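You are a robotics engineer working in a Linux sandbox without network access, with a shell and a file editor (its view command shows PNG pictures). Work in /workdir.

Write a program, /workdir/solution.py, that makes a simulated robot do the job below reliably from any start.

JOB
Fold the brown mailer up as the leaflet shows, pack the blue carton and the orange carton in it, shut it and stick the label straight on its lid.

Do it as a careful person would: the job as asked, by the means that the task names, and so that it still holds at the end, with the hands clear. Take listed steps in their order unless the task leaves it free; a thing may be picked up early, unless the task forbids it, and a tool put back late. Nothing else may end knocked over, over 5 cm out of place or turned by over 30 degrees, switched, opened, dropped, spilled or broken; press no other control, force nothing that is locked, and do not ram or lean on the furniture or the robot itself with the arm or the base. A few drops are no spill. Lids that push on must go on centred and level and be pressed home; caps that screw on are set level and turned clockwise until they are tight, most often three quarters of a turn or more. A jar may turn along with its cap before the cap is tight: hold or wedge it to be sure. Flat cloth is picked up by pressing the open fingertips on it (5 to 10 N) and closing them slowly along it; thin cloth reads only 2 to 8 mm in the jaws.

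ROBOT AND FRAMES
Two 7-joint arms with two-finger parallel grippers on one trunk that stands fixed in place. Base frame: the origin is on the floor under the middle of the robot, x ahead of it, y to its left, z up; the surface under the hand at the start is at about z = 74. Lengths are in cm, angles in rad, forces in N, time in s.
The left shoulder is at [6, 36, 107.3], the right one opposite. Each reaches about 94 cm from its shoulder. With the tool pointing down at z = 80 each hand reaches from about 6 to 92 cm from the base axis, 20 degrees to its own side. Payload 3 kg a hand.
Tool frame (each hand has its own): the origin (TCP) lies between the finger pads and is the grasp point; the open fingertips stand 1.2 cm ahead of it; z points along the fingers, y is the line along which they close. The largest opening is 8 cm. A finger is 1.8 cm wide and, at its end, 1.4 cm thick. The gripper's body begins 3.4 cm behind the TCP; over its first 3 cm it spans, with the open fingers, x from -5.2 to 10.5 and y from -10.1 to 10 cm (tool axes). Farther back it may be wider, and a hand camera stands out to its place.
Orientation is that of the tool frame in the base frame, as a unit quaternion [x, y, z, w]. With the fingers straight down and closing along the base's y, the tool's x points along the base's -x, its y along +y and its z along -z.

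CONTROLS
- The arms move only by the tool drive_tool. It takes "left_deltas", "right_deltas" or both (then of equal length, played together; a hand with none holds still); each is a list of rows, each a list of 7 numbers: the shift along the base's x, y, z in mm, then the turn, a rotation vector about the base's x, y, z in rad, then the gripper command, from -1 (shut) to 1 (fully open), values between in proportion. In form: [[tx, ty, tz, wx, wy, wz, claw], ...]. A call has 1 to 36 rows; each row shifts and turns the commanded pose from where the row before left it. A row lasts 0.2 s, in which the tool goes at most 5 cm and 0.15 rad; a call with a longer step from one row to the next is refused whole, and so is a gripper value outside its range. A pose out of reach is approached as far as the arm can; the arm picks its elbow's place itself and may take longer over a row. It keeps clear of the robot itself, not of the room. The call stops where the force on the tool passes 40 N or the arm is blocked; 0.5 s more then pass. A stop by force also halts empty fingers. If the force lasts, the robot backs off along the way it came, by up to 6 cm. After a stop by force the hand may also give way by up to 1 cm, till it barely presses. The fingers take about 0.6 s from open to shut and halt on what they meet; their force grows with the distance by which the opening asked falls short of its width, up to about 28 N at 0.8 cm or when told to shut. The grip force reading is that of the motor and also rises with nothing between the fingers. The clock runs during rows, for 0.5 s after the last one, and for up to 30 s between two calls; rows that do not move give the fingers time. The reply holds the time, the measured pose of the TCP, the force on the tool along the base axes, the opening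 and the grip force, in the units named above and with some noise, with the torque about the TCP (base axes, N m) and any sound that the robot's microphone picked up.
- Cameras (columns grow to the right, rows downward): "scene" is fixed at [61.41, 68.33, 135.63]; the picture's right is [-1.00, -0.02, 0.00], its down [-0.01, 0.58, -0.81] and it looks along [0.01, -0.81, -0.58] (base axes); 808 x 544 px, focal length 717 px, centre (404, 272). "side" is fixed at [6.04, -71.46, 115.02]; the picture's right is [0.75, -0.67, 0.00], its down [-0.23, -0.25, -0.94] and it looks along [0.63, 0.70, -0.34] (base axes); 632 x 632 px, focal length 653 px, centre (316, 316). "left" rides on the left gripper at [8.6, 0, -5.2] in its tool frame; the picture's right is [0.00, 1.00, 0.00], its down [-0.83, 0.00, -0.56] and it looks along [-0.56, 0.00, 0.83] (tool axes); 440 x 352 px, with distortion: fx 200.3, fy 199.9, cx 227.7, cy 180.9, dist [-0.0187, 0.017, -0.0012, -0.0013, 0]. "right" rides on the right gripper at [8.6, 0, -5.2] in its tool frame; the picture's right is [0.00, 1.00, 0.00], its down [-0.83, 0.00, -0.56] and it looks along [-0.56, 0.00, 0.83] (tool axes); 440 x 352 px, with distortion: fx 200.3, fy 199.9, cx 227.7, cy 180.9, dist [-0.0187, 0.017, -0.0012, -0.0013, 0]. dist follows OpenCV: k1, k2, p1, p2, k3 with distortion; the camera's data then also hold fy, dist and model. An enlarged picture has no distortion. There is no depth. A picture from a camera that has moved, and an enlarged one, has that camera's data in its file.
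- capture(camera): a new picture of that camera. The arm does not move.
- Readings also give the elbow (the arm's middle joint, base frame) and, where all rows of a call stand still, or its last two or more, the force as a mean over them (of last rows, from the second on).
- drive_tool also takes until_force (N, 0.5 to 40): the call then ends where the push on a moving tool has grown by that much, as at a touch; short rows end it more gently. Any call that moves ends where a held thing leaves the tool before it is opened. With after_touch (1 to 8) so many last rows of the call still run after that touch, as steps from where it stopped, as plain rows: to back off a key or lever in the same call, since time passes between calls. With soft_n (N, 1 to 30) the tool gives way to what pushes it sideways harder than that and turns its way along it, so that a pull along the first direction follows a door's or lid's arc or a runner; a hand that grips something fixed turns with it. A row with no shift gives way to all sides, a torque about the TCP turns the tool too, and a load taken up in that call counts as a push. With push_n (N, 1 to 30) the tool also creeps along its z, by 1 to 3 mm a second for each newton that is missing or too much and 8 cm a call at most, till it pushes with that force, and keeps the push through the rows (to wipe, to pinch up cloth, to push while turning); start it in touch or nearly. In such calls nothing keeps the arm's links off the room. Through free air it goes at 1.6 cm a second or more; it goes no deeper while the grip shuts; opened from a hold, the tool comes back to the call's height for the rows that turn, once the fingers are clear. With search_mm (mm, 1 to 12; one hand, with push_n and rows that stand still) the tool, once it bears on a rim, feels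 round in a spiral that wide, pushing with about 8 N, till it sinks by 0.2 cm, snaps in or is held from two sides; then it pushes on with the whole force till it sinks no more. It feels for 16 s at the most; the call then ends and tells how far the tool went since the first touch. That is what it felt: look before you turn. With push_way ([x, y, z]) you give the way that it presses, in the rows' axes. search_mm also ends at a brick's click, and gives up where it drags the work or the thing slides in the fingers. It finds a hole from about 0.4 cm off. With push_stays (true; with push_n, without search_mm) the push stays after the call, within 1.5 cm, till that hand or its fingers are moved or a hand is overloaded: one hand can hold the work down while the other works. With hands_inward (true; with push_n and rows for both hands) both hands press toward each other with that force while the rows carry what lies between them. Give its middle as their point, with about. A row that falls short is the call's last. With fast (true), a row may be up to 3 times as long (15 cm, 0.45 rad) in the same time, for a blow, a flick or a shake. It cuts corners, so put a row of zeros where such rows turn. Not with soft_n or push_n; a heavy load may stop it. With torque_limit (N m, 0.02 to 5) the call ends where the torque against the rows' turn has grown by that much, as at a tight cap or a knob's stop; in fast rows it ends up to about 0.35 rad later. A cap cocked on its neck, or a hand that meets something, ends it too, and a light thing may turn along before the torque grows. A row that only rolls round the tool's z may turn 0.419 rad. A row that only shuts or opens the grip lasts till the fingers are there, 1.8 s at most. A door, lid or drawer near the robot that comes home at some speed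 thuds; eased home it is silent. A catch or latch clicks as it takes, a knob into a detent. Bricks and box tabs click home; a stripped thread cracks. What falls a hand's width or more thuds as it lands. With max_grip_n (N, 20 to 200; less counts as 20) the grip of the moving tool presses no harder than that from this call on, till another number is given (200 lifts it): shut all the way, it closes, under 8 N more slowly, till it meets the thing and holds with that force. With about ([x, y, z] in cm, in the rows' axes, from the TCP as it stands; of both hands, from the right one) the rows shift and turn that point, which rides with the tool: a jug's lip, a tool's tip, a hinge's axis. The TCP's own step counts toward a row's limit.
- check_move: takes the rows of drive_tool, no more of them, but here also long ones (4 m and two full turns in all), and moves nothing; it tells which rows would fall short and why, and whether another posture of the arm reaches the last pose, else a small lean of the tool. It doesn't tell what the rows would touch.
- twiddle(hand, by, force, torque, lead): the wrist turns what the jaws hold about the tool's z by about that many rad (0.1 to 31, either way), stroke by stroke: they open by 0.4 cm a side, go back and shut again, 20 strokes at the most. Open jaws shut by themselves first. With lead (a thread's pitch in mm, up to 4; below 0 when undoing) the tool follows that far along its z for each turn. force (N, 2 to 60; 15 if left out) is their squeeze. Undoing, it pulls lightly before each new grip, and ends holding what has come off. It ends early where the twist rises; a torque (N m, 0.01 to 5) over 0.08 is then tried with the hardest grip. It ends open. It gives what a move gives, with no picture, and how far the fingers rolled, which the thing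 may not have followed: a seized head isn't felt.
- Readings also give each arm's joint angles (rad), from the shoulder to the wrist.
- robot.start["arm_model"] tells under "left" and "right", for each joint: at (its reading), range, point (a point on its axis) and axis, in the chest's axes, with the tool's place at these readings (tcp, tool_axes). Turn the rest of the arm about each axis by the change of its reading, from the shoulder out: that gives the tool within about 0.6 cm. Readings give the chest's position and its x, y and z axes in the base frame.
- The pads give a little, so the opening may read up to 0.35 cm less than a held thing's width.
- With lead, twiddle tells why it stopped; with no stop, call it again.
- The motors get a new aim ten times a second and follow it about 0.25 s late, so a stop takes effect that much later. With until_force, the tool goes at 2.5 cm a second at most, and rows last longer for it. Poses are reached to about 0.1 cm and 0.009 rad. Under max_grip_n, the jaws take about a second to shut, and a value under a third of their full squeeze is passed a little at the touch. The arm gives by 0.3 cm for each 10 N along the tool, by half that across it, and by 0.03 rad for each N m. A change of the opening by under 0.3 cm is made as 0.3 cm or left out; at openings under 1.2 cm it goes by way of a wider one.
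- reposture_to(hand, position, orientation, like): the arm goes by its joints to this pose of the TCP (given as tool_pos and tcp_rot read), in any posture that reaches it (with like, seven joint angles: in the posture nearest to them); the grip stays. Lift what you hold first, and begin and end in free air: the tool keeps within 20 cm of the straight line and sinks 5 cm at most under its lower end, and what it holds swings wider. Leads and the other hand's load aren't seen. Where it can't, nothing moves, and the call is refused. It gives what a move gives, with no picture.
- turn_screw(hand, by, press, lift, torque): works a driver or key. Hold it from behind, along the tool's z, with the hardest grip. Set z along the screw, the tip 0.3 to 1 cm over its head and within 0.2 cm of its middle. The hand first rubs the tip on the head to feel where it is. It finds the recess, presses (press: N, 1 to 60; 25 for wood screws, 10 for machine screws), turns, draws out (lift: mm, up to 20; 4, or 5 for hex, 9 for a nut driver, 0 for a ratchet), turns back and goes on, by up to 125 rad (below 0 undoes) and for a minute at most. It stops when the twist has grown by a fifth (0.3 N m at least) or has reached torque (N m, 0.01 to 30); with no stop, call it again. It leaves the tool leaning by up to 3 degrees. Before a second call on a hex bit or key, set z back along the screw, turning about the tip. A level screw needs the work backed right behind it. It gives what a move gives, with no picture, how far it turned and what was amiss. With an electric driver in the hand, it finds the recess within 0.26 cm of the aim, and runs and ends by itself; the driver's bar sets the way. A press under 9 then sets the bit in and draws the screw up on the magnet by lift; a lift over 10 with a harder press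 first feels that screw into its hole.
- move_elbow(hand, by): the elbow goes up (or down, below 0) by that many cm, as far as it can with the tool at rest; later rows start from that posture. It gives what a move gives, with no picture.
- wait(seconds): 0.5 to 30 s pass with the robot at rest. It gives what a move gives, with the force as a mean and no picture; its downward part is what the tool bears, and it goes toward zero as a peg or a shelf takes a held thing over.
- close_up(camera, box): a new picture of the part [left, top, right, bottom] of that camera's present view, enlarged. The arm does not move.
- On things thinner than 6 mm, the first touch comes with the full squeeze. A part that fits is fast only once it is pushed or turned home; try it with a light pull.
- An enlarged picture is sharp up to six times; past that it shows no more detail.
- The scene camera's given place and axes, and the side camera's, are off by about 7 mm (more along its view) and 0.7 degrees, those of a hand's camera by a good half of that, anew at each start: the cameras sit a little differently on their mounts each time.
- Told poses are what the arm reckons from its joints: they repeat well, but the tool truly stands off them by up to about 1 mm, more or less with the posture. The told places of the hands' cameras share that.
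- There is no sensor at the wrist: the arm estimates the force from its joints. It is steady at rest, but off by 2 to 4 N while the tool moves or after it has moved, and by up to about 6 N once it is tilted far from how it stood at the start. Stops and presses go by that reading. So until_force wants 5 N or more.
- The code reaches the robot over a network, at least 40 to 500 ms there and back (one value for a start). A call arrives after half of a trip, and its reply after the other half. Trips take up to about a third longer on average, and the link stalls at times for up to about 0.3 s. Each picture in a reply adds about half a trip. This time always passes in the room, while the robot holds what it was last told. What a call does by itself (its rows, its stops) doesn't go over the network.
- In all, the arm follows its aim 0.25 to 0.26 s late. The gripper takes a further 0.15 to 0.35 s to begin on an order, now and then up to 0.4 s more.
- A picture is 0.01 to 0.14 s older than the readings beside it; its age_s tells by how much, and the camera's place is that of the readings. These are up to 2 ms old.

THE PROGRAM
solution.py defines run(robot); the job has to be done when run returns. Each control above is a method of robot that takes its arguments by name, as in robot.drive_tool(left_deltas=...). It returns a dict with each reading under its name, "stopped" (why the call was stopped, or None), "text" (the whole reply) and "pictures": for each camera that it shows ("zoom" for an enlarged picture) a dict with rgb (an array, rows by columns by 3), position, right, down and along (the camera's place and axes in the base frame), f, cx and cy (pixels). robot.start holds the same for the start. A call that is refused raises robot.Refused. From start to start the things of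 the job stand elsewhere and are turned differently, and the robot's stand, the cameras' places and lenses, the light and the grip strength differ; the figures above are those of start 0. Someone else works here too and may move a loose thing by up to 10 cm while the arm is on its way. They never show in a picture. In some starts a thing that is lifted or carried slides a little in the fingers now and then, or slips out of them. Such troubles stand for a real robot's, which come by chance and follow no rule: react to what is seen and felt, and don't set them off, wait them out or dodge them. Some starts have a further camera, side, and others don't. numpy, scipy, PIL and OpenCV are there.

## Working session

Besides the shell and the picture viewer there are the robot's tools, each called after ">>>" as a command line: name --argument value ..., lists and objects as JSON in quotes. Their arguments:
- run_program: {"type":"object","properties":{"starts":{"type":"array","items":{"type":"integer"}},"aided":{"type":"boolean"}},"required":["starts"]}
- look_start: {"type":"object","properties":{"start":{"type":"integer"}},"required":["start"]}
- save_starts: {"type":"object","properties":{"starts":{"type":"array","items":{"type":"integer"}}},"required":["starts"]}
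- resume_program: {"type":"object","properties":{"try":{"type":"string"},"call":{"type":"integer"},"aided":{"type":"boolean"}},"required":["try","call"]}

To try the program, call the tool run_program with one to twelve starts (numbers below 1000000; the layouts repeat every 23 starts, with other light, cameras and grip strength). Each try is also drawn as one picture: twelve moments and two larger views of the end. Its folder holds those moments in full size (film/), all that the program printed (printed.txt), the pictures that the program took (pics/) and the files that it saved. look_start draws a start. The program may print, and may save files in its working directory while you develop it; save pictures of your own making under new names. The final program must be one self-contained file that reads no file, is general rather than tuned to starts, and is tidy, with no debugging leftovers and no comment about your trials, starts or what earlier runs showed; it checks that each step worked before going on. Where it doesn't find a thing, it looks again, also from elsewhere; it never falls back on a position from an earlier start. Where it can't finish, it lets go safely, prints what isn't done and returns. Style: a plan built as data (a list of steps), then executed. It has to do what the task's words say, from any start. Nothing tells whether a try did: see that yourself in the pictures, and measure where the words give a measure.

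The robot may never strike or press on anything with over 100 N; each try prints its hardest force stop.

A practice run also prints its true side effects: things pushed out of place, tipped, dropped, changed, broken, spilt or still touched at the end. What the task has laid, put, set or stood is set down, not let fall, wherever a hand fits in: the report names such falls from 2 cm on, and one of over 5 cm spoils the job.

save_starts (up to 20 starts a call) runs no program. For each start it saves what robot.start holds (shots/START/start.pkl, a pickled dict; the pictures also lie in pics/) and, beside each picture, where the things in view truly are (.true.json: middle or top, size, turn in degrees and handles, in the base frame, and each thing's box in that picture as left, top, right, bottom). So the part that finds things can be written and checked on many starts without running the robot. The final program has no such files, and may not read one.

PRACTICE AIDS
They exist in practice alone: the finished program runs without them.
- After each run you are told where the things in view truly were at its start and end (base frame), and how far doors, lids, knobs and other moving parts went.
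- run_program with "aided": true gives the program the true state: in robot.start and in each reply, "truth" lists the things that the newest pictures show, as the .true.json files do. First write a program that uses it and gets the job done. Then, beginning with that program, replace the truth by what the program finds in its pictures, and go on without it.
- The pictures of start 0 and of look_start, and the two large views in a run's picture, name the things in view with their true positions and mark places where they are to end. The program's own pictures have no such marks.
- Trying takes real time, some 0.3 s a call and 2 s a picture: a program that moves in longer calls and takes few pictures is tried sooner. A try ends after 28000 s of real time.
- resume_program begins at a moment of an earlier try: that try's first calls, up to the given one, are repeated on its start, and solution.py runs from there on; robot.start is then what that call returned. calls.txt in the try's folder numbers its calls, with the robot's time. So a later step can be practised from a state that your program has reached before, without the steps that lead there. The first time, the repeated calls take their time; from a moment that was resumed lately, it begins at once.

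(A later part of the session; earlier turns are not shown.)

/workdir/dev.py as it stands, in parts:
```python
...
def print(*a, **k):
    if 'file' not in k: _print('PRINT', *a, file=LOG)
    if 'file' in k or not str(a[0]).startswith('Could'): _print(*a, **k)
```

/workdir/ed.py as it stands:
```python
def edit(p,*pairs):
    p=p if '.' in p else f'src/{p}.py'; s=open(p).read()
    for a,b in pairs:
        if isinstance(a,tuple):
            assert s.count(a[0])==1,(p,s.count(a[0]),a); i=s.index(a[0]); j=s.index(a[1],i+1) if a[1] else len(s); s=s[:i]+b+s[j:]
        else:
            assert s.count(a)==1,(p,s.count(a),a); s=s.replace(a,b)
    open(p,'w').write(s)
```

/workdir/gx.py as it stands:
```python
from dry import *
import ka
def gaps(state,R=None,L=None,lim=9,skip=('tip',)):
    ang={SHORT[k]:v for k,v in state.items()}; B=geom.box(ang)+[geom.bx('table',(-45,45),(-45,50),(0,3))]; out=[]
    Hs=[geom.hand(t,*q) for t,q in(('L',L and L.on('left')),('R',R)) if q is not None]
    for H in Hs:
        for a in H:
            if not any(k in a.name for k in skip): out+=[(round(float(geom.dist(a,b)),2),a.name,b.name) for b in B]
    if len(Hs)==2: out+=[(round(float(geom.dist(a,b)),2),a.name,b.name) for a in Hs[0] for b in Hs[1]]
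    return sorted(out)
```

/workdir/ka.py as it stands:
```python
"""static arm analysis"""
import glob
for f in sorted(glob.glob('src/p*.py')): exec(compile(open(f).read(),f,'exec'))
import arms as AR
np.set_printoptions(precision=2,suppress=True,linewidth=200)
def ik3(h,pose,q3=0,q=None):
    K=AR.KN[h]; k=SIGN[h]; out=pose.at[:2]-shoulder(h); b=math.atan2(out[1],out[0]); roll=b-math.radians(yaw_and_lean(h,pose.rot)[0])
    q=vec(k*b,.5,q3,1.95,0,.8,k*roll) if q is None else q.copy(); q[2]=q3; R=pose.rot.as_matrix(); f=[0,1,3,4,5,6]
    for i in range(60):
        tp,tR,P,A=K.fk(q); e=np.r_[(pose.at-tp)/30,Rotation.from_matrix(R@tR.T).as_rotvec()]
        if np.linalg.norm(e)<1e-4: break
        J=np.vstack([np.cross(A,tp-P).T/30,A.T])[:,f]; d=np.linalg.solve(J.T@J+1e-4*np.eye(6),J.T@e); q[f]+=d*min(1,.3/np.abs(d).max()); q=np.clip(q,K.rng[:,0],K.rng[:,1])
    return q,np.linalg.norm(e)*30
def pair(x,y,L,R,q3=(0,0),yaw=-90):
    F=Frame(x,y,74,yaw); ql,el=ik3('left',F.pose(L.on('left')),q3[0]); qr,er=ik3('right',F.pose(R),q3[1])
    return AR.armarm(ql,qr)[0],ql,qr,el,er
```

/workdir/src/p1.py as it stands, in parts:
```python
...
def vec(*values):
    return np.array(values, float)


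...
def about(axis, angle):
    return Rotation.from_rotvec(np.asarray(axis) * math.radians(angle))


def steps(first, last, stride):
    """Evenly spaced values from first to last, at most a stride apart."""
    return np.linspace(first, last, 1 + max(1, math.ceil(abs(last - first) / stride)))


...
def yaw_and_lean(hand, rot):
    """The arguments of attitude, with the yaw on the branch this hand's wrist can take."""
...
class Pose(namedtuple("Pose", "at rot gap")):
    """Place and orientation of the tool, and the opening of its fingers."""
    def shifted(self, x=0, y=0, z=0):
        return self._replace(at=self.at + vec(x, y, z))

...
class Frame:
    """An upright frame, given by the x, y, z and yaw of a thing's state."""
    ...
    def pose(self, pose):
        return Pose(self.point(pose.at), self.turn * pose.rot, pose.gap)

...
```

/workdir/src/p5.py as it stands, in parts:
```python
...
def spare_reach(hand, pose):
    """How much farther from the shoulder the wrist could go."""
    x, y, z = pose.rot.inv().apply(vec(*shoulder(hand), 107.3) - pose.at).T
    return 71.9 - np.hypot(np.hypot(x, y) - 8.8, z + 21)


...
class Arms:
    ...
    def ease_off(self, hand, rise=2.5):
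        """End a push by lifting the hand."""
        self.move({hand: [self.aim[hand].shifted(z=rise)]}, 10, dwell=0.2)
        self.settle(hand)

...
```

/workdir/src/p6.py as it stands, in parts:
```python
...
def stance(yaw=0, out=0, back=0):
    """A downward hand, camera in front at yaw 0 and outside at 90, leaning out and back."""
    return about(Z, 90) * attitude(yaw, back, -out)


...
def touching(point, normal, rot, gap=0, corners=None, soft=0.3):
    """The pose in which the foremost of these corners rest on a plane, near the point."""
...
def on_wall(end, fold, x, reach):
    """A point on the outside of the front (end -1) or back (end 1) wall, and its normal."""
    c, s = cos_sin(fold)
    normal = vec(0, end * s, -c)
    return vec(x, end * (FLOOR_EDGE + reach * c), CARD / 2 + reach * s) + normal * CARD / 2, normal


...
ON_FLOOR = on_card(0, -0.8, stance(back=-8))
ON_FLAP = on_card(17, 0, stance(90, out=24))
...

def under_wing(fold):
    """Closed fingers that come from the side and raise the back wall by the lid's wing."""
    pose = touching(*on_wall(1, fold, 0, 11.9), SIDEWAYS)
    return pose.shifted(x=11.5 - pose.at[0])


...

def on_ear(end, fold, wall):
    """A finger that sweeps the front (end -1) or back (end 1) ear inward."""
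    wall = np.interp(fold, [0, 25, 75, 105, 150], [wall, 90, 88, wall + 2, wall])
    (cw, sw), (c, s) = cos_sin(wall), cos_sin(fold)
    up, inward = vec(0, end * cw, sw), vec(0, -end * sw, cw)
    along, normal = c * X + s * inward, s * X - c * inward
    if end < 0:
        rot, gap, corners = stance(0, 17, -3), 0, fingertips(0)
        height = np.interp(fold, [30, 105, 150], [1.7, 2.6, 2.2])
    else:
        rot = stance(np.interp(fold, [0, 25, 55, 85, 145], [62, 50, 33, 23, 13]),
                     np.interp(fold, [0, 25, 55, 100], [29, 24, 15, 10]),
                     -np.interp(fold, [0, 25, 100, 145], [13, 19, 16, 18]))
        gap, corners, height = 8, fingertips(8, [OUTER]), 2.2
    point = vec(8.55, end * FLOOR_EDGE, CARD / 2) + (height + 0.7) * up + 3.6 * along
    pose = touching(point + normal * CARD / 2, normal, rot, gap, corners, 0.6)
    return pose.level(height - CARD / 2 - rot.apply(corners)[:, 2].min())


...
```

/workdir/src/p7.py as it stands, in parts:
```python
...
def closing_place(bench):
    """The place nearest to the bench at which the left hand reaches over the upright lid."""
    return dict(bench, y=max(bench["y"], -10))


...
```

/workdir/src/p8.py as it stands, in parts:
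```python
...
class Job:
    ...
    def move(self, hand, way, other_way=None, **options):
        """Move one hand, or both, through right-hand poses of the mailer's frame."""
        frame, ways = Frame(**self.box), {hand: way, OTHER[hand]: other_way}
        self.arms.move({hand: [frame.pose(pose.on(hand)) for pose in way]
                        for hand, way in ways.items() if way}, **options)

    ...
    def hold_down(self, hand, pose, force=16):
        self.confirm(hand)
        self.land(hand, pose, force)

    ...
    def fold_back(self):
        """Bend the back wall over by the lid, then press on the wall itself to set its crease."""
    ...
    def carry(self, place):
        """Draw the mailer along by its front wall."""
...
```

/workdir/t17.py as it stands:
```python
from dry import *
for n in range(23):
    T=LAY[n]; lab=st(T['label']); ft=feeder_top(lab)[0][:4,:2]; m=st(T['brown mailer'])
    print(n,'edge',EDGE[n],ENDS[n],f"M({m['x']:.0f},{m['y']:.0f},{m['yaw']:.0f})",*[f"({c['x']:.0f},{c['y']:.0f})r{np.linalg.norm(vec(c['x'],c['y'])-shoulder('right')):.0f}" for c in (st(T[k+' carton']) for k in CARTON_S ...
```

```bash
cd /workdir && sed -n 276,328p src/p8.py; grep -n "def crease_back" -A32 runs/075_start153/solution.py
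```

```text
    def raise_back(self):
        """Tilt the mailer by its front wall, get a finger under the lid, and raise the back wall."""
        grip, start = wall_grip(3, self.box["front"]), under_wing(26)
        self.take_wall("left", grip, [Pose(vec(25, 14, 16), stance(), 0), start.shifted(7, 0, 4)])
        self.move("left", [grip.turned(about(Y, tilt), 20 * X) for tilt in (6, 12, 17)],
                  [start.shifted(x=6)], speed=8, dwell=0.4)
        self.box.update({"back": 42, "lid": 5, "left wing": 0, "right wing": 5})
        self.move("right", [start], speed=8)
        resting = grip.turned(about(X, 13), vec(0, -FLOOR_EDGE, -0.2))
        self.move("left", [resting], speed=5, dwell=0.2)
        self.move("left", [resting.opened(3)], dwell=0.4)
        self.move("left", [resting.opened(3).shifted(y=-1.5).level(10), ON_FLOOR.shifted(z=9)], speed=15)
        self.move("left", [ON_FLOOR.shifted(z=2.2)], speed=10)
        self.arms.feel("left", Frame(**self.box).pose(ON_FLOOR.shifted(z=-0.6).on("left")))
        self.arms.press("left", 16, 1.4)
        self.move("right", [under_wing(fold) for fold in steps(26, 92, 9)], speed=10, dwell=2)
        self.move("right", [under_wing(fold) for fold in steps(92, 38, 10)] + [under_wing(34).shifted(x=8)], speed=12)
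        self.arms.ease_off("left")

    def fold_back(self):
        """Bend the back wall over by the lid, then press on the wall itself to set its crease."""
        fold = self.box["back"]
        start = behind_wing(max(fold + self.box.get("lid", 0) / 2 - 12, 28))
        self.move("left", [ON_FLAP.shifted(z=10), ON_FLAP.shifted(z=5)],
                  [Pose(vec(26, 12, 18), stance(), 8), start.shifted(9, 0, 2)] if fold < 62 else None)
        self.hold_down("left", ON_FLAP)
        self.box.update({"back": 86, "left back ear": -15, "right back ear": -15})
        if fold < 62:
            self.move("right", [start.shifted(x=5), start, *map(behind_wing, steps(fold, 136, 9))], speed=10, dwell=2)
            self.move("right", [*map(behind_wing, steps(136, 58, 9)), behind_wing(56).shifted(9, 0, 2),
                                Pose(vec(26, 14, 16), stance(60), 0)], speed=14)
        start = over_back_wall(58)
        self.move("right", [start.shifted(24, 3, 8), start.shifted(15, 2, 1), start])
        self.move("right", [over_back_wall(angle) for angle in steps(58, 140, 10)], speed=8)
        self.arms.press("right", 24, 7)
        self.arms.ease_off("right", 1.5)
        self.move("right", [*map(over_back_wall, steps(120, 66, 14)), over_back_wall(66).shifted(22, 2, 4)], speed=12)
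        self.arms.ease_off("left")

    def carry(self, place):
        """Draw the mailer along by its front wall."""
        grip = wall_grip(3, self.box["front"])
        self.take_wall("right", grip)
        self.move("right", [grip.shifted(z=0.3)], speed=5)
        self.box.update(place)
        self.move("right", [grip.shifted(z=0.3), grip], speed=10, spin=20)
        self.leave_wall("right")

    def fold_ears(self, hand):
        """Sweep this side's ears inward, well past square, while the other hand holds its flap."""
        walls = {end: np.clip(self.box[name], 78, 88) for end, name in ((1, "back"), (-1, "front"))}
        start = on_ear(1, -30, walls[1])
1256:    def crease_back(self):
1257-        """Bend the back wall over by the lid, then press on the wall itself to set its crease."""
1258-        first = max(self.box["back"] + self.box.get("lid", 0) / 2 - 12, 28)
1259-        start = behind_wing(first)
1260-        self.move("left", [ON_FLAP.shifted(z=10), ON_FLAP.shifted(z=5)],
1261-                  [Pose(vec(26, 12, 18), stance(), 8), start.shifted(9, 0, 2)])
1262-        self.hold_down("left", ON_FLAP)
1263-        self.box["back"] = 86
1264-        self.move("right", [start.shifted(x=5), *map(behind_wing, steps(first, 139, 9))], speed=10)
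1265-        self.arms.ease_off("left")
1266-        press = over_back_wall(136)
1267-        self.move("left", [ON_FLAP.shifted(z=9), press.shifted(8, 2, 8), press.shifted(0, 1, 4), press.shifted(z=1)])
1268-        self.arms.feel("left", Frame(**self.box).pose(press.shifted(z=-1.5).on("left")))
1269-        self.arms.press("left", 25, 7, Frame(**self.box).turn.apply([0, -0.3, -0.95]))
1270-        self.move("left", [self.here("left").shifted(0, 0.9, 1.7), over_back_wall(122)], speed=6)
1271-        self.arms.settle("left")
1272-        self.move("left", [press.shifted(8, 2, 8), ON_FLAP.shifted(z=9), ON_FLAP.shifted(z=2)])
1273-        self.land("left", ON_FLAP, 12)
1274-        self.move("right", [*map(behind_wing, steps(139, 74, 9)), behind_wing(72).shifted(9, 0, 2)], speed=12)
1275-        self.arms.ease_off("left")
1276-
1277-    def carry(self, place):
1278-        """Draw the mailer along by its front wall."""
1279-        grip = wall_grip(3, self.box["front"])
1280-        self.take_wall("right", grip)
1281-        self.move("right", [grip.shifted(z=0.3)], speed=5)
1282-        self.box.update(place)
1283-        self.move("right", [grip.shifted(z=0.3), grip], speed=10, spin=20)
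1284-        self.leave_wall("right")
1285-
1286-    def fold_ears(self, hand):
1287-        """Sweep this side's ears inward, well past square, while the other hand holds its flap."""
1288-        walls = {end: np.clip(self.box[name], 78, 88) for end, name in ((1, "back"), (-1, "front"))}
```

```bash
cd /workdir && python3 t17.py 2>&1 | head -40; cat t39.py; cat dry.py | head -80
```

```text
0 edge 44 (-54, 35) M(59,-3,-157) (62,-42)r56 (52,-36)r46 L(69,24,-77)r64 feeder x>67 y>18
1 edge 39 (-41, 44) M(58,6,-61) (61,-22)r57 (74,-24)r69 L(70,34,-70)r64 feeder x>67 y>28
2 edge 43 (-46, 40) M(59,-1,-84) (78,-18)r74 (59,-36)r53 L(64,31,-115)r58 feeder x>60 y>21
3 edge 44 (-41, 45) M(64,0,61) (71,-19)r67 (74,-33)r69 L(79,36,-124)r73 feeder x>75 y>25
4 edge 39 (-51, 35) M(64,-4,173) (72,-37)r66 (56,-39)r50 L(74,20,-61)r70 feeder x>70 y>14
5 edge 44 (-55, 30) M(62,-19,-90) (88,-41)r82 (70,-45)r65 L(60,15,-105)r58 feeder x>57 y>6
6 edge 49 (-50, 35) M(65,-11,-123) (91,-36)r85 (68,-38)r62 L(71,22,-62)r67 feeder x>67 y>16
7 edge 43 (-51, 34) M(57,-19,-47) (77,-36)r71 (78,-45)r72 L(80,21,-65)r75 feeder x>76 y>15
8 edge 49 (-41, 45) M(68,-12,-3) (68,-36)r62 (58,-34)r52 L(73,34,-109)r67 feeder x>69 y>25
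9 edge 44 (-55, 32) M(67,-22,40) (62,-47)r57 (78,-41)r72 L(69,10,-121)r68 feeder x>65 y>-1
10 edge 49 (-41, 45) M(65,1,53) (62,-26)r57 (76,-23)r71 L(85,29,-62)r80 feeder x>81 y>23
11 edge 44 (-55, 35) M(61,6,175) (70,-30)r64 (69,-42)r63 L(72,24,-99)r67 feeder x>69 y>17
12 edge 44 (-55, 30) M(63,-9,-123) (64,-46)r59 (82,-34)r76 L(72,16,-84)r69 feeder x>70 y>9
13 edge 44 (-56, 30) M(66,-10,118) (54,-38)r48 (70,-42)r64 L(72,21,-89)r67 feeder x>70 y>15
14 edge 49 (-46, 39) M(67,3,152) (72,-27)r67 (57,-29)r51 L(68,27,-58)r63 feeder x>64 y>21
15 edge 39 (-40, 45) M(61,12,-163) (49,-24)r44 (60,-29)r55 L(52,33,-68)r46 feeder x>48 y>27
16 edge 39 (-45, 39) M(60,-11,34) (71,-27)r66 (53,-33)r47 L(50,24,-70)r46 feeder x>47 y>18
17 edge 49 (-48, 39) M(67,11,-148) (59,-31)r53 (59,-13)r58 L(76,32,-88)r71 feeder x>75 y>26
18 edge 54 (-37, 48) M(68,5,158) (68,-27)r62 (83,-19)r79 L(88,42,-114)r82 feeder x>84 y>32
19 edge 39 (-54, 35) M(58,-19,-23) (52,-38)r46 (77,-38)r71 L(50,10,-65)r51 feeder x>46 y>4
20 edge 44 (-46, 40) M(65,11,-172) (64,-40)r59 (70,-29)r64 L(60,32,-106)r54 feeder x>57 y>23
21 edge 49 (-52, 34) M(64,-28,-18) (66,-45)r61 (78,-45)r73 L(72,24,-76)r67 feeder x>69 y>18
22 edge 44 (-41, 41) M(68,-7,44) (75,-34)r69 (55,-31)r49 L(77,30,-93)r72 feeder x>76 y>24
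from dry import *
for n in range(23):
    r=Fake(n); j=r.job=Dry(r); j.n=n; j.force=None; j.survey(); F=Frame(**j.site); C=Frame(**closing_place(j.bench))
    print(n,f"site {j.site['x']:.0f},{j.site['y']} b{j.bench['x']:.0f}",'back R',[round(spare_reach('right',F.pose(over_back_wall(a)))) for a in (58,70,100,140)],'steer L',[round(spare_reach('left',C.pose(p.on('left'))),1) for p in (steer(0,45,10),steer(0,45,10).shifted(0,.5,4.2),steer(30,85,20),steer(50,90),steer(62,114),steer(72,102))], 'leaflet',GRID[j.leaf][:,0].min())
"""offline dry run: kinematics + clearances"""
import sys,pickle,glob
for f in sorted(glob.glob('src/p*.py')): exec(compile(open(f).read(),f,'exec'))
import arms as AR, geom
np.set_printoptions(precision=2,suppress=True,linewidth=200)
LAY=pickle.load(open('v/layouts.pkl','rb'))
EDGE=[44,39,43,44,39,44,49,43,49,44,49,44,44,44,49,39,39,49,54,39,44,49,44]
ENDS=[(-54,35),(-41,44),(-46,40),(-41,45),(-51,35),(-55,30),(-50,35),(-51,34),(-41,45),(-55,32),(-41,45),(-55,35),(-55,30),(-56,30),(-46,39),(-40,45),(-45,39),(-48,39),(-37,48),(-54,35),(-46,40),(-52,34),(-41,41)]
SHORT={'front':'fw','back':'bw','lid':'l','tuck':'tf'}
for sd in HANDS:
    for k,v in {'front ear':'fe','back ear':'be','outer':'ow','top':'wt','inner':'iw','wing':'lw'}.items(): SHORT[f'{sd} {k}']=sd[0]+v
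class Fake:
    class Refused(Exception): pass
    def __init__(s,n):
        S=pickle.load(open(f'shots/{n}/start.pkl','rb')); s.t=0; s.log=[]; s.step=''; s.tag=''
        s.p={h:Pose(vec(*S[h+'_tool_pos']),Rotation.from_quat(S[h+'_tcp_rot']),8) for h in HANDS}; s.q={h:vec(*S[h+'_joint angles']) for h in HANDS}; s.start=s.read()
    def read(s):
        r=dict(stopped=None,text='',t=s.t)
        for h in HANDS: r.update({h+'_tool_pos':s.p[h].at,h+'_tcp_rot':s.p[h].rot.as_quat(),h+'_grip_width':s.p[h].gap,h+'_joint angles':s.q[h]})
        return r
    def drive_tool(s,**kw):
        rows={h:kw[h+'_deltas'] for h in HANDS if h+'_deltas' in kw}
        f=sys._getframe()
        while f.f_back and not(f.f_code.co_filename.endswith('p8.py') and f.f_code.co_name!='move'): f=f.f_back
        for i in range(len(next(iter(rows.values())))):
            err={}
            for h in rows:
                r=vec(*rows[h][i]); assert np.linalg.norm(r[:3])<=50 and np.linalg.norm(r[3:6])<=.15,r
                s.p[h]=Pose(s.p[h].at+r[:3]/10,Rotation.from_rotvec(r[3:6])*s.p[h].rot,r[6]*4+4); s.q[h],err[h]=AR.KN[h].ik(s.p[h].at,s.p[h].rot,s.q[h],n=12)
            s.t+=.2; s.log.append(dict(step=s.step,line=f.f_lineno,p=dict(s.p),q=dict(s.q),err=err,box=dict(s.job.box or {}),pre=s.pre))
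        s.t+=.8; return s.read()
    def wait(s,seconds): s.t+=seconds; return s.read()
    def reposture_to(s,hand,position,orientation,like): s.q[hand],e=AR.KN[hand].ik(s.p[hand].at,s.p[hand].rot,like); s.t+=3; return s.read()
def st(t,z=74): return dict(x=t['centre'][0],y=t['centre'][1],z=z,yaw=t['yaw'])
class Dry(Job):
    def survey(s):
        n=s.n; T=LAY[n]; s.box=st(T['brown mailer']); s.cartons={c:st(T[c+' carton']) for c in CARTON_SLOTS}; s.label=st(T['label'],81.5); s.edge=EDGE[n]
        s.table=(GRID[...,0]>s.edge)&(GRID[...,1]>ENDS[n][0])&(GRID[...,1]<ENDS[n][1])
        S=pickle.load(open(f'shots/{n}/start.pkl','rb')); v=[View(c,p) for c,p in S['pictures'].items()]
        near=footprint(mailer_solids(s.box)+[block(*CARTON)(c)[0] for c in s.cartons.values()])
        s.leaf=ndimage.binary_opening(s.table&(from_above(v,'table',74)==0)&(room_left(near)>2)&(GRID[...,0]>s.edge+36)&(from_above(v[:1],'white',74)>0),iterations=1)
        s.obstacles=s.leaf|footprint(block(*LABEL,0)(s.label)+feeder_top(s.label))
        s.site,s.bench,s.keep_out=choose_sites(s.box,s.edge,s.table,s.obstacles,s.cartons)
        if s.force: s.site.update(y=s.force[1]); s.bench.update(x=s.force[0],y=s.force[1])
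        s.packed=set(); s.stuck=False
    def look(s): s.go_home(); s.note_locks()
    def capture(s,c): return None
    def is_packed(s,c): return c in s.packed
    def pack(s,c): Job.pack(s,c); s.packed.add(c)
    def label_is_on(s): return s.stuck
    def stick_label(s): Job.stick_label(s); s.stuck=True
    def check_carton_held(s): pass
    def confirm(s,*h): pass
    def press_side(s,h): Job.press_side(s,h); s.arms.clicks+=1
    def shut_lid(s): s.box['lid']=-2; Job.shut_lid(s)
def dry(n,force=None,upto=99):
    r=Fake(n); j=r.job=Dry(r); j.n=n; j.force=force
    G=globals(); G['find_carton']=lambda v,c,z,w:j.cartons[c]; G['find_label']=lambda *a:j.label; G['fit_label']=lambda v,f,s,sp:(s,1)
    pose=j.arms.pose; j.arms.pose=lambda h:(lambda p:p.opened(.3) if p.gap<.01 else p)(pose(h))
    def feel(h,goal,speed=1.5): j.arms.move({h:[goal.shifted(z=1.5 if r.step.startswith(('slide','fold the back')) and goal.gap==0 else .7)]},speed)
    j.arms.feel=feel; count={}
    for s in make_plan(j)[:upto]:
        r.step=s.title
        for k in range(s.tries):
            if s.done(): break
            r.pre=dict(j.box or {}); count[s.title]=k+1
            try: s.action()
            except Trouble as e: print('   TROUBLE',s.title,e); return r,j,count
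            j.look()
    return r,j,count
def kin_report(r):
    out={}
    for e in r.log:
        k=(e['step'][:22],e['line'])
        for h,x in e['err'].items():
            m=AR.KN[h].margin(e['q'][h])
            if x>.3 or m.min()<.03: out[k+(h[0],'reach')]=max(out.get(k+(h[0],'reach'),(0,)),(round(x,1),f'q{m.argmin()+1}'))
    for e in r.log[::3]:
        d=AR.armarm(e['q']['left'],e['q']['right'])[0]; k=(e['step'][:22],e['line'],'arms')
        if d[0]<2: out[k]=min(out.get(k,(9,)),d)
```

```bash
cd /workdir && cat > t41.py <<'EOF'
from gx import *
from multiprocessing import Pool
def S(f,l=0,w=2): return {'front':84,'back':f,'lid':l,'right back ear':-max(f-122,0)*1.5,'left back ear':-max(f-122,0)*1.5,'right wing':w}
F=Frame(61,8,74,-90)
def att(az,lean,roll): return about(Z,az)*stance(roll,out=lean)
def work(a):
    f,r,x,rolls=a; res=[]
    for az,lean,roll in product(range(0,41,10),range(26,76,7),rolls):
        p=touching(*on_wall(1,f,x,r),att(az,lean,roll)); sp=spare_reach('right',F.pose(p))
        if sp<2: continue
        if (p.at+p.rot.apply([[11,0,-5.3],[0,10.2,-3.6],[0,-10.2,-3.6],[-5.3,0,-4.6]]))[:,2].min()<1.2: continue
        g=gaps(S(f),p); sh=min(x[0] for x in g if 'shin' in x[1]); o=[x for x in g if 'shin' not in x[1]][0]
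        res.append((min(o[0],sh+.9),sp,az,lean,roll,o,sh))
    res.sort(key=lambda r:-r[0])
    return f'{f} r{r} x{x}:\n   '+'\n   '.join(f'sp{sp:.1f} az{az} l{lean} r{roll} {o[1][1:]}/{o[2]}={o[0]} sh{sh}' for _,sp,az,lean,roll,o,sh in res[:4])
for o in Pool(2).map(work,[(85,11,10,range(-90,1,15)),(100,10,9.5,range(-90,1,15)),(110,9,8,range(-60,31,15)),(120,8,7,range(-45,31,15)),(132,7,7,range(-45,46,15)),(146,6.3,7,range(-30,61,15)),(146,4.5,7,range(-30,61,15))],1): print(o)
EOF
time python3 t41.py; grep -n "def hand" -A26 geom.py
```

```text
85 r11 x10:
   sp3.6 az30 l75 r-30 root-/rlw=1.47 sh0.8
   sp2.0 az40 l61 r-30 root-/rlw=1.44 sh0.81
   sp3.3 az30 l75 r-45 root-/rlw=1.4 sh0.72
   sp3.8 az30 l75 r-15 root+/rlw=1.35 sh0.79
100 r10 x9.5:
   sp3.3 az40 l68 r-15 root-/rlw=1.76 sh1.03
   sp2.1 az40 l75 r-30 root-/rlw=1.76 sh1.1
   sp3.1 az40 l68 r-30 root-/rlw=1.73 sh1.06
   sp2.3 az40 l75 r-15 body/table=1.69 sh1.05
110 r9 x8:
   sp6.1 az40 l54 r0 root-/rlw=1.93 sh1.23
   sp4.9 az40 l61 r15 body/table=1.92 sh1.27
   sp5.2 az40 l61 r0 root-/rlw=1.77 sh1.18
   sp7.1 az40 l47 r-15 root-/rlw=1.75 sh0.97
120 r8 x7:
   sp8.4 az40 l40 r-15 root-/rlw=1.86 sh1.06
   sp6.6 az40 l54 r0 root-/rlw=1.85 sh1.09
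   sp6.4 az40 l54 r15 body/table=1.83 sh0.96
   sp7.5 az40 l47 r0 root+/l=1.81 sh1.0
132 r7 x7:
   sp9.8 az40 l33 r-15 body/rbe=1.99 sh1.19
   sp7.9 az40 l47 r30 body/table=1.96 sh1.13
   sp8.9 az40 l40 r15 root+/rlw=1.87 sh1.11
   sp10.6 az30 l47 r30 root-/rbe=1.82 sh0.92
146 r6.3 x7:
   sp10.0 az40 l33 r45 root-/rbe=2.1 sh1.39
   sp10.8 az40 l26 r30 root-/rbe=1.96 sh1.25
   sp9.2 az40 l40 r60 body/rlw=1.91 sh1.38
   sp9.3 az40 l40 r45 root-/rbe=1.87 sh1.34
146 r4.5 x7:
   sp9.3 az40 l26 r30 root+/rbe=1.95 sh1.23
   sp8.7 az40 l33 r30 root+/rbe=1.86 sh1.22
   sp8.5 az40 l33 r45 root+/rbe=1.83 sh1.19
   sp10.5 az30 l33 r45 root+/rbe=1.78 sh1.19
29:def hand(tag,p,R,W):
30-    R=R.as_matrix(); out=[c.moved(R,p,tag+c.name) for c in REST]
31-    k=1 if tag=='L' else -1; out.append(bx('pilot',(-3.5,3.5),(3*k,9.6*k),(10.3,14.5)).moved(R,p,tag+'pilot'))
32-    for s,n in((1,'+'),(-1,'-')):
33-        Q=R@np.diag([s,s,1.]); out+=[c.moved(Q,p+Q@[0,W/2,0],tag+c.name+n) for c in FING]
34-    return out
35-def slab(name,pts): return Cv(name,[(x,y,z) for x,y in pts for z in(0,.3)])
36-def rect(x0,x1,y0,y1): return [(x0,y0),(x1,y0),(x1,y1),(x0,y1)]
37-P={} # name: parent, hinge point, axis, solid
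38-def add(n,par,h,ax,pts): P[n]=(par,np.array([*h,.15]),np.array([*ax,0.]),slab(n,pts))
39-add('base',None,(0,0),(1,0),rect(-8.8,8.8,-5.4,5.4)); add('fw','base',(0,-5.42),(-1,0),rect(-8.55,8.55,-10.7,-5.45)); add('bw','base',(0,5.42),(1,0),rect(-8.55,8.55,5.45,10.7))
40-add('l','bw',(0,10.7),(1,0),rect(-7.75,7.75,10.75,21.15)); add('tf','l',(0,21.15),(1,0),[(s*x,y) for s in(1,-1) for x,y in((7.25,21.2),(7.25,23.6),(6.6,25.2),(4.95,25.9))])
41-for s,n in((1,'r'),(-1,'l')):
42-    for t,m in((-1,'f'),(1,'b')): add(n+m+'e',m+'w',(s*8.55,0),(0,-s),[(s*x,t*y) for x,y in((8.6,5.7),(13.15,5.7),(13.55,6.1),(13.55,8.9),(11,10.4),(8.6,10.5))])
43-    add(n+'ow','base',(s*8.87,0),(0,-s),rect(s*8.9,s*14.05,-5.55,5.55)); add(n+'wt',n+'ow',(s*14.07,0),(0,-s),rect(s*14.1,s*14.8,-5.2,5.2))
44-    add(n+'iw',n+'wt',(s*14.83,0),(0,-s),[(s*x,t*y) for t in(1,-1) for x,y in((14.85,5.2),(20,4.85),(20.3,3.8))])
45-    add(n+'lw','l',(s*7.75,0),(0,-s),[(s*x,y) for x,y in((7.8,20.6),(12,19.1),(12,15.6),(11.3,14.2),(10.3,12.8),(9,11.6),(7.8,11))])
46-def frames(ang):
47-    T={}
48-    for n,(par,h,ax,c) in P.items():
49-        r=Ro.from_rotvec(ax*np.radians(ang.get(n,0))).as_matrix(); R,t=T.get(par,(np.eye(3),np.zeros(3))); T[n]=(R@r,t+R@(h-r@h))
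50-    return T
51-def box(ang): return [P[n][3].moved(*T) for n,T in frames(ang).items()]
52-def clear(ang,L=None,R=None,edge=-99,lim=.7,skip=()):
53-    B=box(ang); Hs=[hand(t,*q) for t,q in(('L',L),('R',R)) if q is not None]; out=[]
54-    T=bx('table',(-45,45),(edge if edge>-50 else -45,50),(0,3))
55-    for H in Hs:
real	0m3.404s
user	0m5.997s
sys	0m0.080s
```

```bash
cd /workdir && python3 - <<'EOF'
from ed import edit
edit('p6',(("def under_wing(fold):","def on_ear(end"),'''def behind_lid(fold):
    """Closed fingers that raise the back wall, first by the lid's wing, then close to the lid's hinge."""
    x, reach, swing, out, yaw = (np.interp(fold, [55, 90, 110, 125, 146], values) for values in (
        [10.4, 10, 8, 7, 6.5], [11.9, 11, 9, 7.6, 6.5], [0, 20, 30, 32, 35], [68, 65, 50, 42, 33], [-90, -50, -22, -8, 10]))
    return touching(*on_wall(1, fold, x, reach), about(Z, swing) * stance(yaw, out))


'''))
edit('p8',("under_wing(26)","behind_lid(26)"),
('''        self.move("right", [under_wing(fold) for fold in steps(26, 92, 9)], speed=10, dwell=2)
        self.move("right", [under_wing(fold) for fold in steps(92, 38, 10)] + [under_wing(34).shifted(x=8)], speed=12)
''','''        self.move("right", [*map(behind_lid, steps(26, 92, 9))], speed=10, dwell=2)
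        self.move("right", [*map(behind_lid, steps(92, 36, 10)), behind_lid(34).shifted(x=8)], speed=12)
'''),
(("    def fold_back(self):","    def carry(self"),'''    def fold_back(self):
        """Bend the back wall far over by the lid, so that it springs back to upright."""
        first = max(self.box["back"] + self.box.get("lid", 0) / 2 - 14, 28)
        start = behind_lid(first)
        self.move("left", [ON_FLAP.shifted(z=10), ON_FLAP.shifted(z=5)],
                  [Pose(vec(26, 12, 18), stance(), 0), start.shifted(9, 0, 2)])
        self.hold_down("left", ON_FLAP, 20)
        self.box.update({"back": 86, "left back ear": -15, "right back ear": -15})
        self.move("right", [start.shifted(x=5), *map(behind_lid, steps(first, 147, 8))], speed=9, dwell=7)
        self.move("right", [*map(behind_lid, steps(147, 68, 10)), behind_lid(66).shifted(9, 0, 2)], speed=12)
        self.arms.ease_off("left")

'''))
EOF
grep -n "def on_ear" -B3 src/p6.py | head; cat > t42.py <<'EOF'
from gx import *
def S(f,l=0,w=2): return {'front':84,'back':f,'lid':l,'right back ear':-max(f-122,0)*1.5,'left back ear':-max(f-122,0)*1.5,'right wing':w}
F=Frame(61,8,74,-90);F2=Frame(51,-24,74,-90);F3=Frame(46,-8,74,-90)
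for f in (26,40,55,66,75,85,92,100,110,118,125,135,147):
    p=behind_lid(f); g=gaps(S(f),p,ON_FLOOR if f<=92 else ON_FLAP); g=[x for x in g if x[1][0]=='R' or x[2][0]=='R']
    o=[x for x in g if 'shin' not in x[1]]; hh=[x for x in g if x[2][0]=='R']
    print(f,p.at.round(1),[round(spare_reach('right',q.pose(p)),1) for q in (F,F2,F3)],yaw_and_lean('right',F.pose(p).rot).round(),o[:2],hh[:1],min(x[0] for x in g if 'shin' in x[1]))
EOF
python3 t42.py
```

```text
77-    return touching(*on_wall(1, fold, x, reach), about(Z, swing) * stance(yaw, out))
78-
79-
80:def on_ear(end, fold, wall):
26 [10.6 17.3  4.1] [np.float64(3.7), np.float64(12.3), np.float64(19.5)] [-90.  -0. -68.] [(0.37, 'Rroot-', 'rlw'), (0.56, 'Rroot+', 'rlw')] [(6.0, 'Lbody', 'Rbody')] -0.34
40 [10.6 16.   6.7] [np.float64(5.6), np.float64(14.3), np.float64(21.6)] [-90.  -0. -68.] [(0.4, 'Rroot-', 'rlw'), (0.92, 'Rroot+', 'rlw')] [(4.66, 'Lbody', 'Rbody')] -0.34
55 [10.7 13.8  8.9] [np.float64(8.3), np.float64(16.8), np.float64(24.4)] [-90.  -0. -68.] [(0.48, 'Rroot-', 'rlw'), (1.36, 'Rbody', 'rlw')] [(3.06, 'Lbody', 'Rbody')] -0.34
66 [10.6 11.9 10.2] [np.float64(8.6), np.float64(17.0), np.float64(24.7)] [-71.   7. -67.] [(0.55, 'Rroot-', 'rlw'), (1.12, 'Rbody', 'rlw')] [(4.28, 'Lbody', 'Rbody')] -0.24
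75 [10.5 10.2 11. ] [np.float64(8.7), np.float64(17.1), np.float64(24.8)] [-56.  13. -65.] [(0.65, 'Rroot-', 'rlw'), (1.17, 'Rbody', 'rlw')] [(3.38, 'Lroot-', 'Rbody')] -0.05
85 [10.4  8.4 11.5] [np.float64(8.8), np.float64(17.2), np.float64(25.0)] [-39.  19. -63.] [(0.87, 'Rroot-', 'rlw'), (1.46, 'Rbody', 'rlw')] [(3.92, 'Lwrist', 'Rbody')] 0.34
92 [10.   7.  11.5] [np.float64(8.9), np.float64(17.7), np.float64(25.3)] [-26.  23. -59.] [(0.95, 'Rroot-', 'rlw'), (1.48, 'Rbody', 'rlw')] [(3.47, 'Ltip-', 'Rbody')] 0.5
100 [ 9.1  5.6 10.9] [np.float64(9.2), np.float64(19.3), np.float64(26.2)] [-11.  24. -52.] [(0.87, 'Rroot-', 'rlw'), (1.38, 'Rbody', 'rlw')] [(19.14, 'Lblk', 'Rbody')] 0.79
110 [8.  4.  9.7] [np.float64(9.4), np.float64(21.2), np.float64(27.2)] [  8.  25. -43.] [(1.25, 'Rroot-', 'rlw'), (1.74, 'Rbody', 'rlw')] [(16.8, 'Lblk', 'Rbody')] 1.08
118 [7.5 3.  8.7] [np.float64(10.1), np.float64(22.9), np.float64(28.3)] [ 17.  24. -39.] [(1.48, 'Rroot-', 'rlw'), (2.01, 'Rroot+', 'rlw')] [(15.8, 'Lblk', 'Rbody')] 1.12
125 [7.  2.4 7.7] [np.float64(10.4), np.float64(24.1), np.float64(29.0)] [ 24.  22. -36.] [(1.68, 'Rbody', 'rbe'), (1.69, 'Rroot-', 'rlw')] [(15.06, 'Lblk', 'Rbody')] 1.06
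135 [6.7 1.6 6.5] [np.float64(11.0), np.float64(25.5), np.float64(29.8)] [ 34.  21. -31.] [(0.87, 'Rbody', 'rbe'), (1.69, 'Rcam', 'rlw')] [(14.73, 'Lblk', 'Rbody')] 1.15
147 [6.3 0.9 5.2] [np.float64(11.3), np.float64(26.9), np.float64(30.6)] [ 45.  19. -27.] [(0.18, 'Rbody', 'rbe'), (1.17, 'Rroot-', 'rbe')] [(14.64, 'Lblk', 'Rbody')] 1.21
```

```bash
cd /workdir && sed -i 's/\[0, 20, 30, 32, 35\], \[68, 65, 50, 42, 33\], \[-90, -50, -22, -8, 10\]/[0, 20, 30, 35, 40], [68, 65, 50, 42, 30], [-90, -50, -22, -5, 28]/' src/p6.py && python3 t42.py | tail -4 && python3 - <<'EOF'
from ed import edit
edit('p7',('return dict(bench, y=max(bench["y"], -10))','return dict(bench, y=max(bench["y"], -5))'))
edit('p9',('closing_place(job.bench), 3, 3, 7)','closing_place(job.bench), 2.5, 2.5, 7)'))
EOF
sed -i 's/over_back_wall(a))) for a in (58,70,100,140)/behind_lid(a))) for a in (26,70,100,140)/' t39.py; python3 t39.py | sed 's/np.float64//g'
```

```text
118 [7.5 3.  8.6] [np.float64(9.7), np.float64(22.5), np.float64(27.9)] [ 20.  25. -38.] [(1.52, 'Rroot-', 'rlw'), (2.03, 'Rroot+', 'rlw')] [(15.85, 'Lblk', 'Rbody')] 1.13
125 [7.  2.4 7.5] [np.float64(9.7), np.float64(23.5), np.float64(28.3)] [ 30.  24. -34.] [(1.81, 'Rroot-', 'rlw'), (1.83, 'Rcam', 'rlw')] [(15.29, 'Lblk', 'Rbody')] 1.07
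135 [6.8 1.7 6.3] [np.float64(10.2), np.float64(25.1), np.float64(29.2)] [ 48.  22. -29.] [(1.8, 'Rbody', 'rbe'), (2.03, 'Rroot+', 'rlw')] [(15.77, 'Lblk', 'Rbody')] 1.14
147 [6.4 1.1 5. ] [np.float64(10.5), np.float64(26.7), np.float64(30.0)] [ 68.  19. -23.] [(1.89, 'Rbody', 'rbe'), (1.96, 'Rroot-', 'rbe')] [(16.86, 'Lblk', 'Rblk')] 1.3Traceback (most recent call last):
  File "/workdir/t39.py", line 4, in <module>
    print(n,f"site {j.site['x']:.0f},{j.site['y']} b{j.bench['x']:.0f}",'back R',[round(spare_reach('right',F.pose(over_back_wall(a)))) for a in (58,70,100,140)],'steer L',[round(spare_reach('left',C.pose(p.on('left'))),1) for p in (steer(0,45,10),steer(0,45,10).shifted(0,.5,4.2),steer(30,85,20),steer(50,90),steer(62,114),steer(72,102))], 'leaflet',GRID[j.leaf][:,0].min())
                                                                                                                   ^^^^^^^^^^^^^^
NameError: name 'over_back_wall' is not defined
```

```bash
cd /workdir && sed -i 's/over_back_wall(a)/behind_lid(a)/; s/(58,70,100,140)/(26,70,100,140)/' t39.py; python3 t39.py | sed 's/np.float64//g; s/[()]//g'
```

```text
0 site 51,-8 b58 back R [15, 20, 22, 25] steer L [3.9, 2.9, 6.4, 10.4, 15.4, 17.9] leaflet 84.5
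1 site 46,2 b57 back R [19, 24, 25, 26] steer L [8.8, 7.7, 11.4, 15.7, 20.9, 23.5] leaflet 84.5
2 site 50,-8 b58 back R [16, 21, 23, 26] steer L [3.9, 2.9, 6.4, 10.4, 15.4, 17.9] leaflet 89.0
3 site 51,8 b58 back R [13, 18, 19, 19] steer L [10.1, 9.0, 12.8, 17.3, 22.9, 25.7] leaflet 81.0
4 site 46,-8 b57 back R [20, 25, 27, 30] steer L [5.1, 4.1, 7.6, 11.6, 16.5, 19.0] leaflet 80.5
5 site 51,-24 b58 back R [13, 17, 20, 26] steer L [3.9, 2.9, 6.4, 10.4, 15.4, 17.9] leaflet 88.5
6 site 56,-10 b58 back R [10, 15, 17, 21] steer L [3.9, 2.9, 6.4, 10.4, 15.4, 17.9] leaflet 91.0
7 site 50,-8 b58 back R [16, 21, 23, 26] steer L [3.9, 2.9, 6.4, 10.4, 15.4, 17.9] leaflet 85.0
8 site 56,2 b58 back R [10, 15, 16, 17] steer L [7.5, 6.4, 10.1, 14.4, 19.6, 22.4] leaflet 98.0
9 site 51,-20 b57 back R [14, 18, 20, 26] steer L [5.1, 4.1, 7.6, 11.6, 16.5, 19.0] leaflet 89.0
10 site 56,10 b58 back R [8, 13, 14, 14] steer L [10.9, 9.8, 13.7, 18.2, 23.8, 26.7] leaflet 85.5
11 site 51,-8 b58 back R [15, 20, 22, 25] steer L [3.9, 2.9, 6.4, 10.4, 15.4, 17.9] leaflet 87.5
12 site 51,-14 b57 back R [15, 20, 21, 26] steer L [5.1, 4.1, 7.6, 11.6, 16.5, 19.0] leaflet 91.0
13 site 51,-12 b58 back R [15, 20, 22, 26] steer L [3.9, 2.9, 6.4, 10.4, 15.4, 17.9] leaflet 92.5
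14 site 56,-8 b58 back R [10, 15, 17, 20] steer L [3.9, 2.9, 6.4, 10.4, 15.4, 17.9] leaflet 96.0
15 site 46,-4 b57 back R [20, 25, 26, 29] steer L [5.7, 4.7, 8.2, 12.2, 17.2, 19.7] leaflet 75.5
16 site 46,-14 b57 back R [19, 24, 26, 31] steer L [5.1, 4.1, 7.6, 11.6, 16.5, 19.0] leaflet 77.5
17 site 56,6 b58 back R [9, 14, 15, 16] steer L [9.3, 8.2, 12.0, 16.4, 21.8, 24.6] leaflet 86.5
18 site 61,8 b61 back R [4, 9, 10, 11] steer L [8.1, 7.1, 10.8, 15.4, 21.0, 23.9] leaflet 90.5
19 site 46,-24 b58 back R [17, 22, 24, 31] steer L [3.9, 2.9, 6.4, 10.4, 15.4, 17.9] leaflet 87.5
20 site 51,-8 b58 back R [15, 20, 22, 25] steer L [3.9, 2.9, 6.4, 10.4, 15.4, 17.9] leaflet 84.5
21 site 56,-8 b57 back R [10, 15, 17, 20] steer L [5.1, 4.1, 7.6, 11.6, 16.5, 19.0] leaflet 95.5
22 site 51,8 b58 back R [13, 18, 19, 19] steer L [10.1, 9.0, 12.8, 17.3, 22.9, 25.7] leaflet 92.0
```

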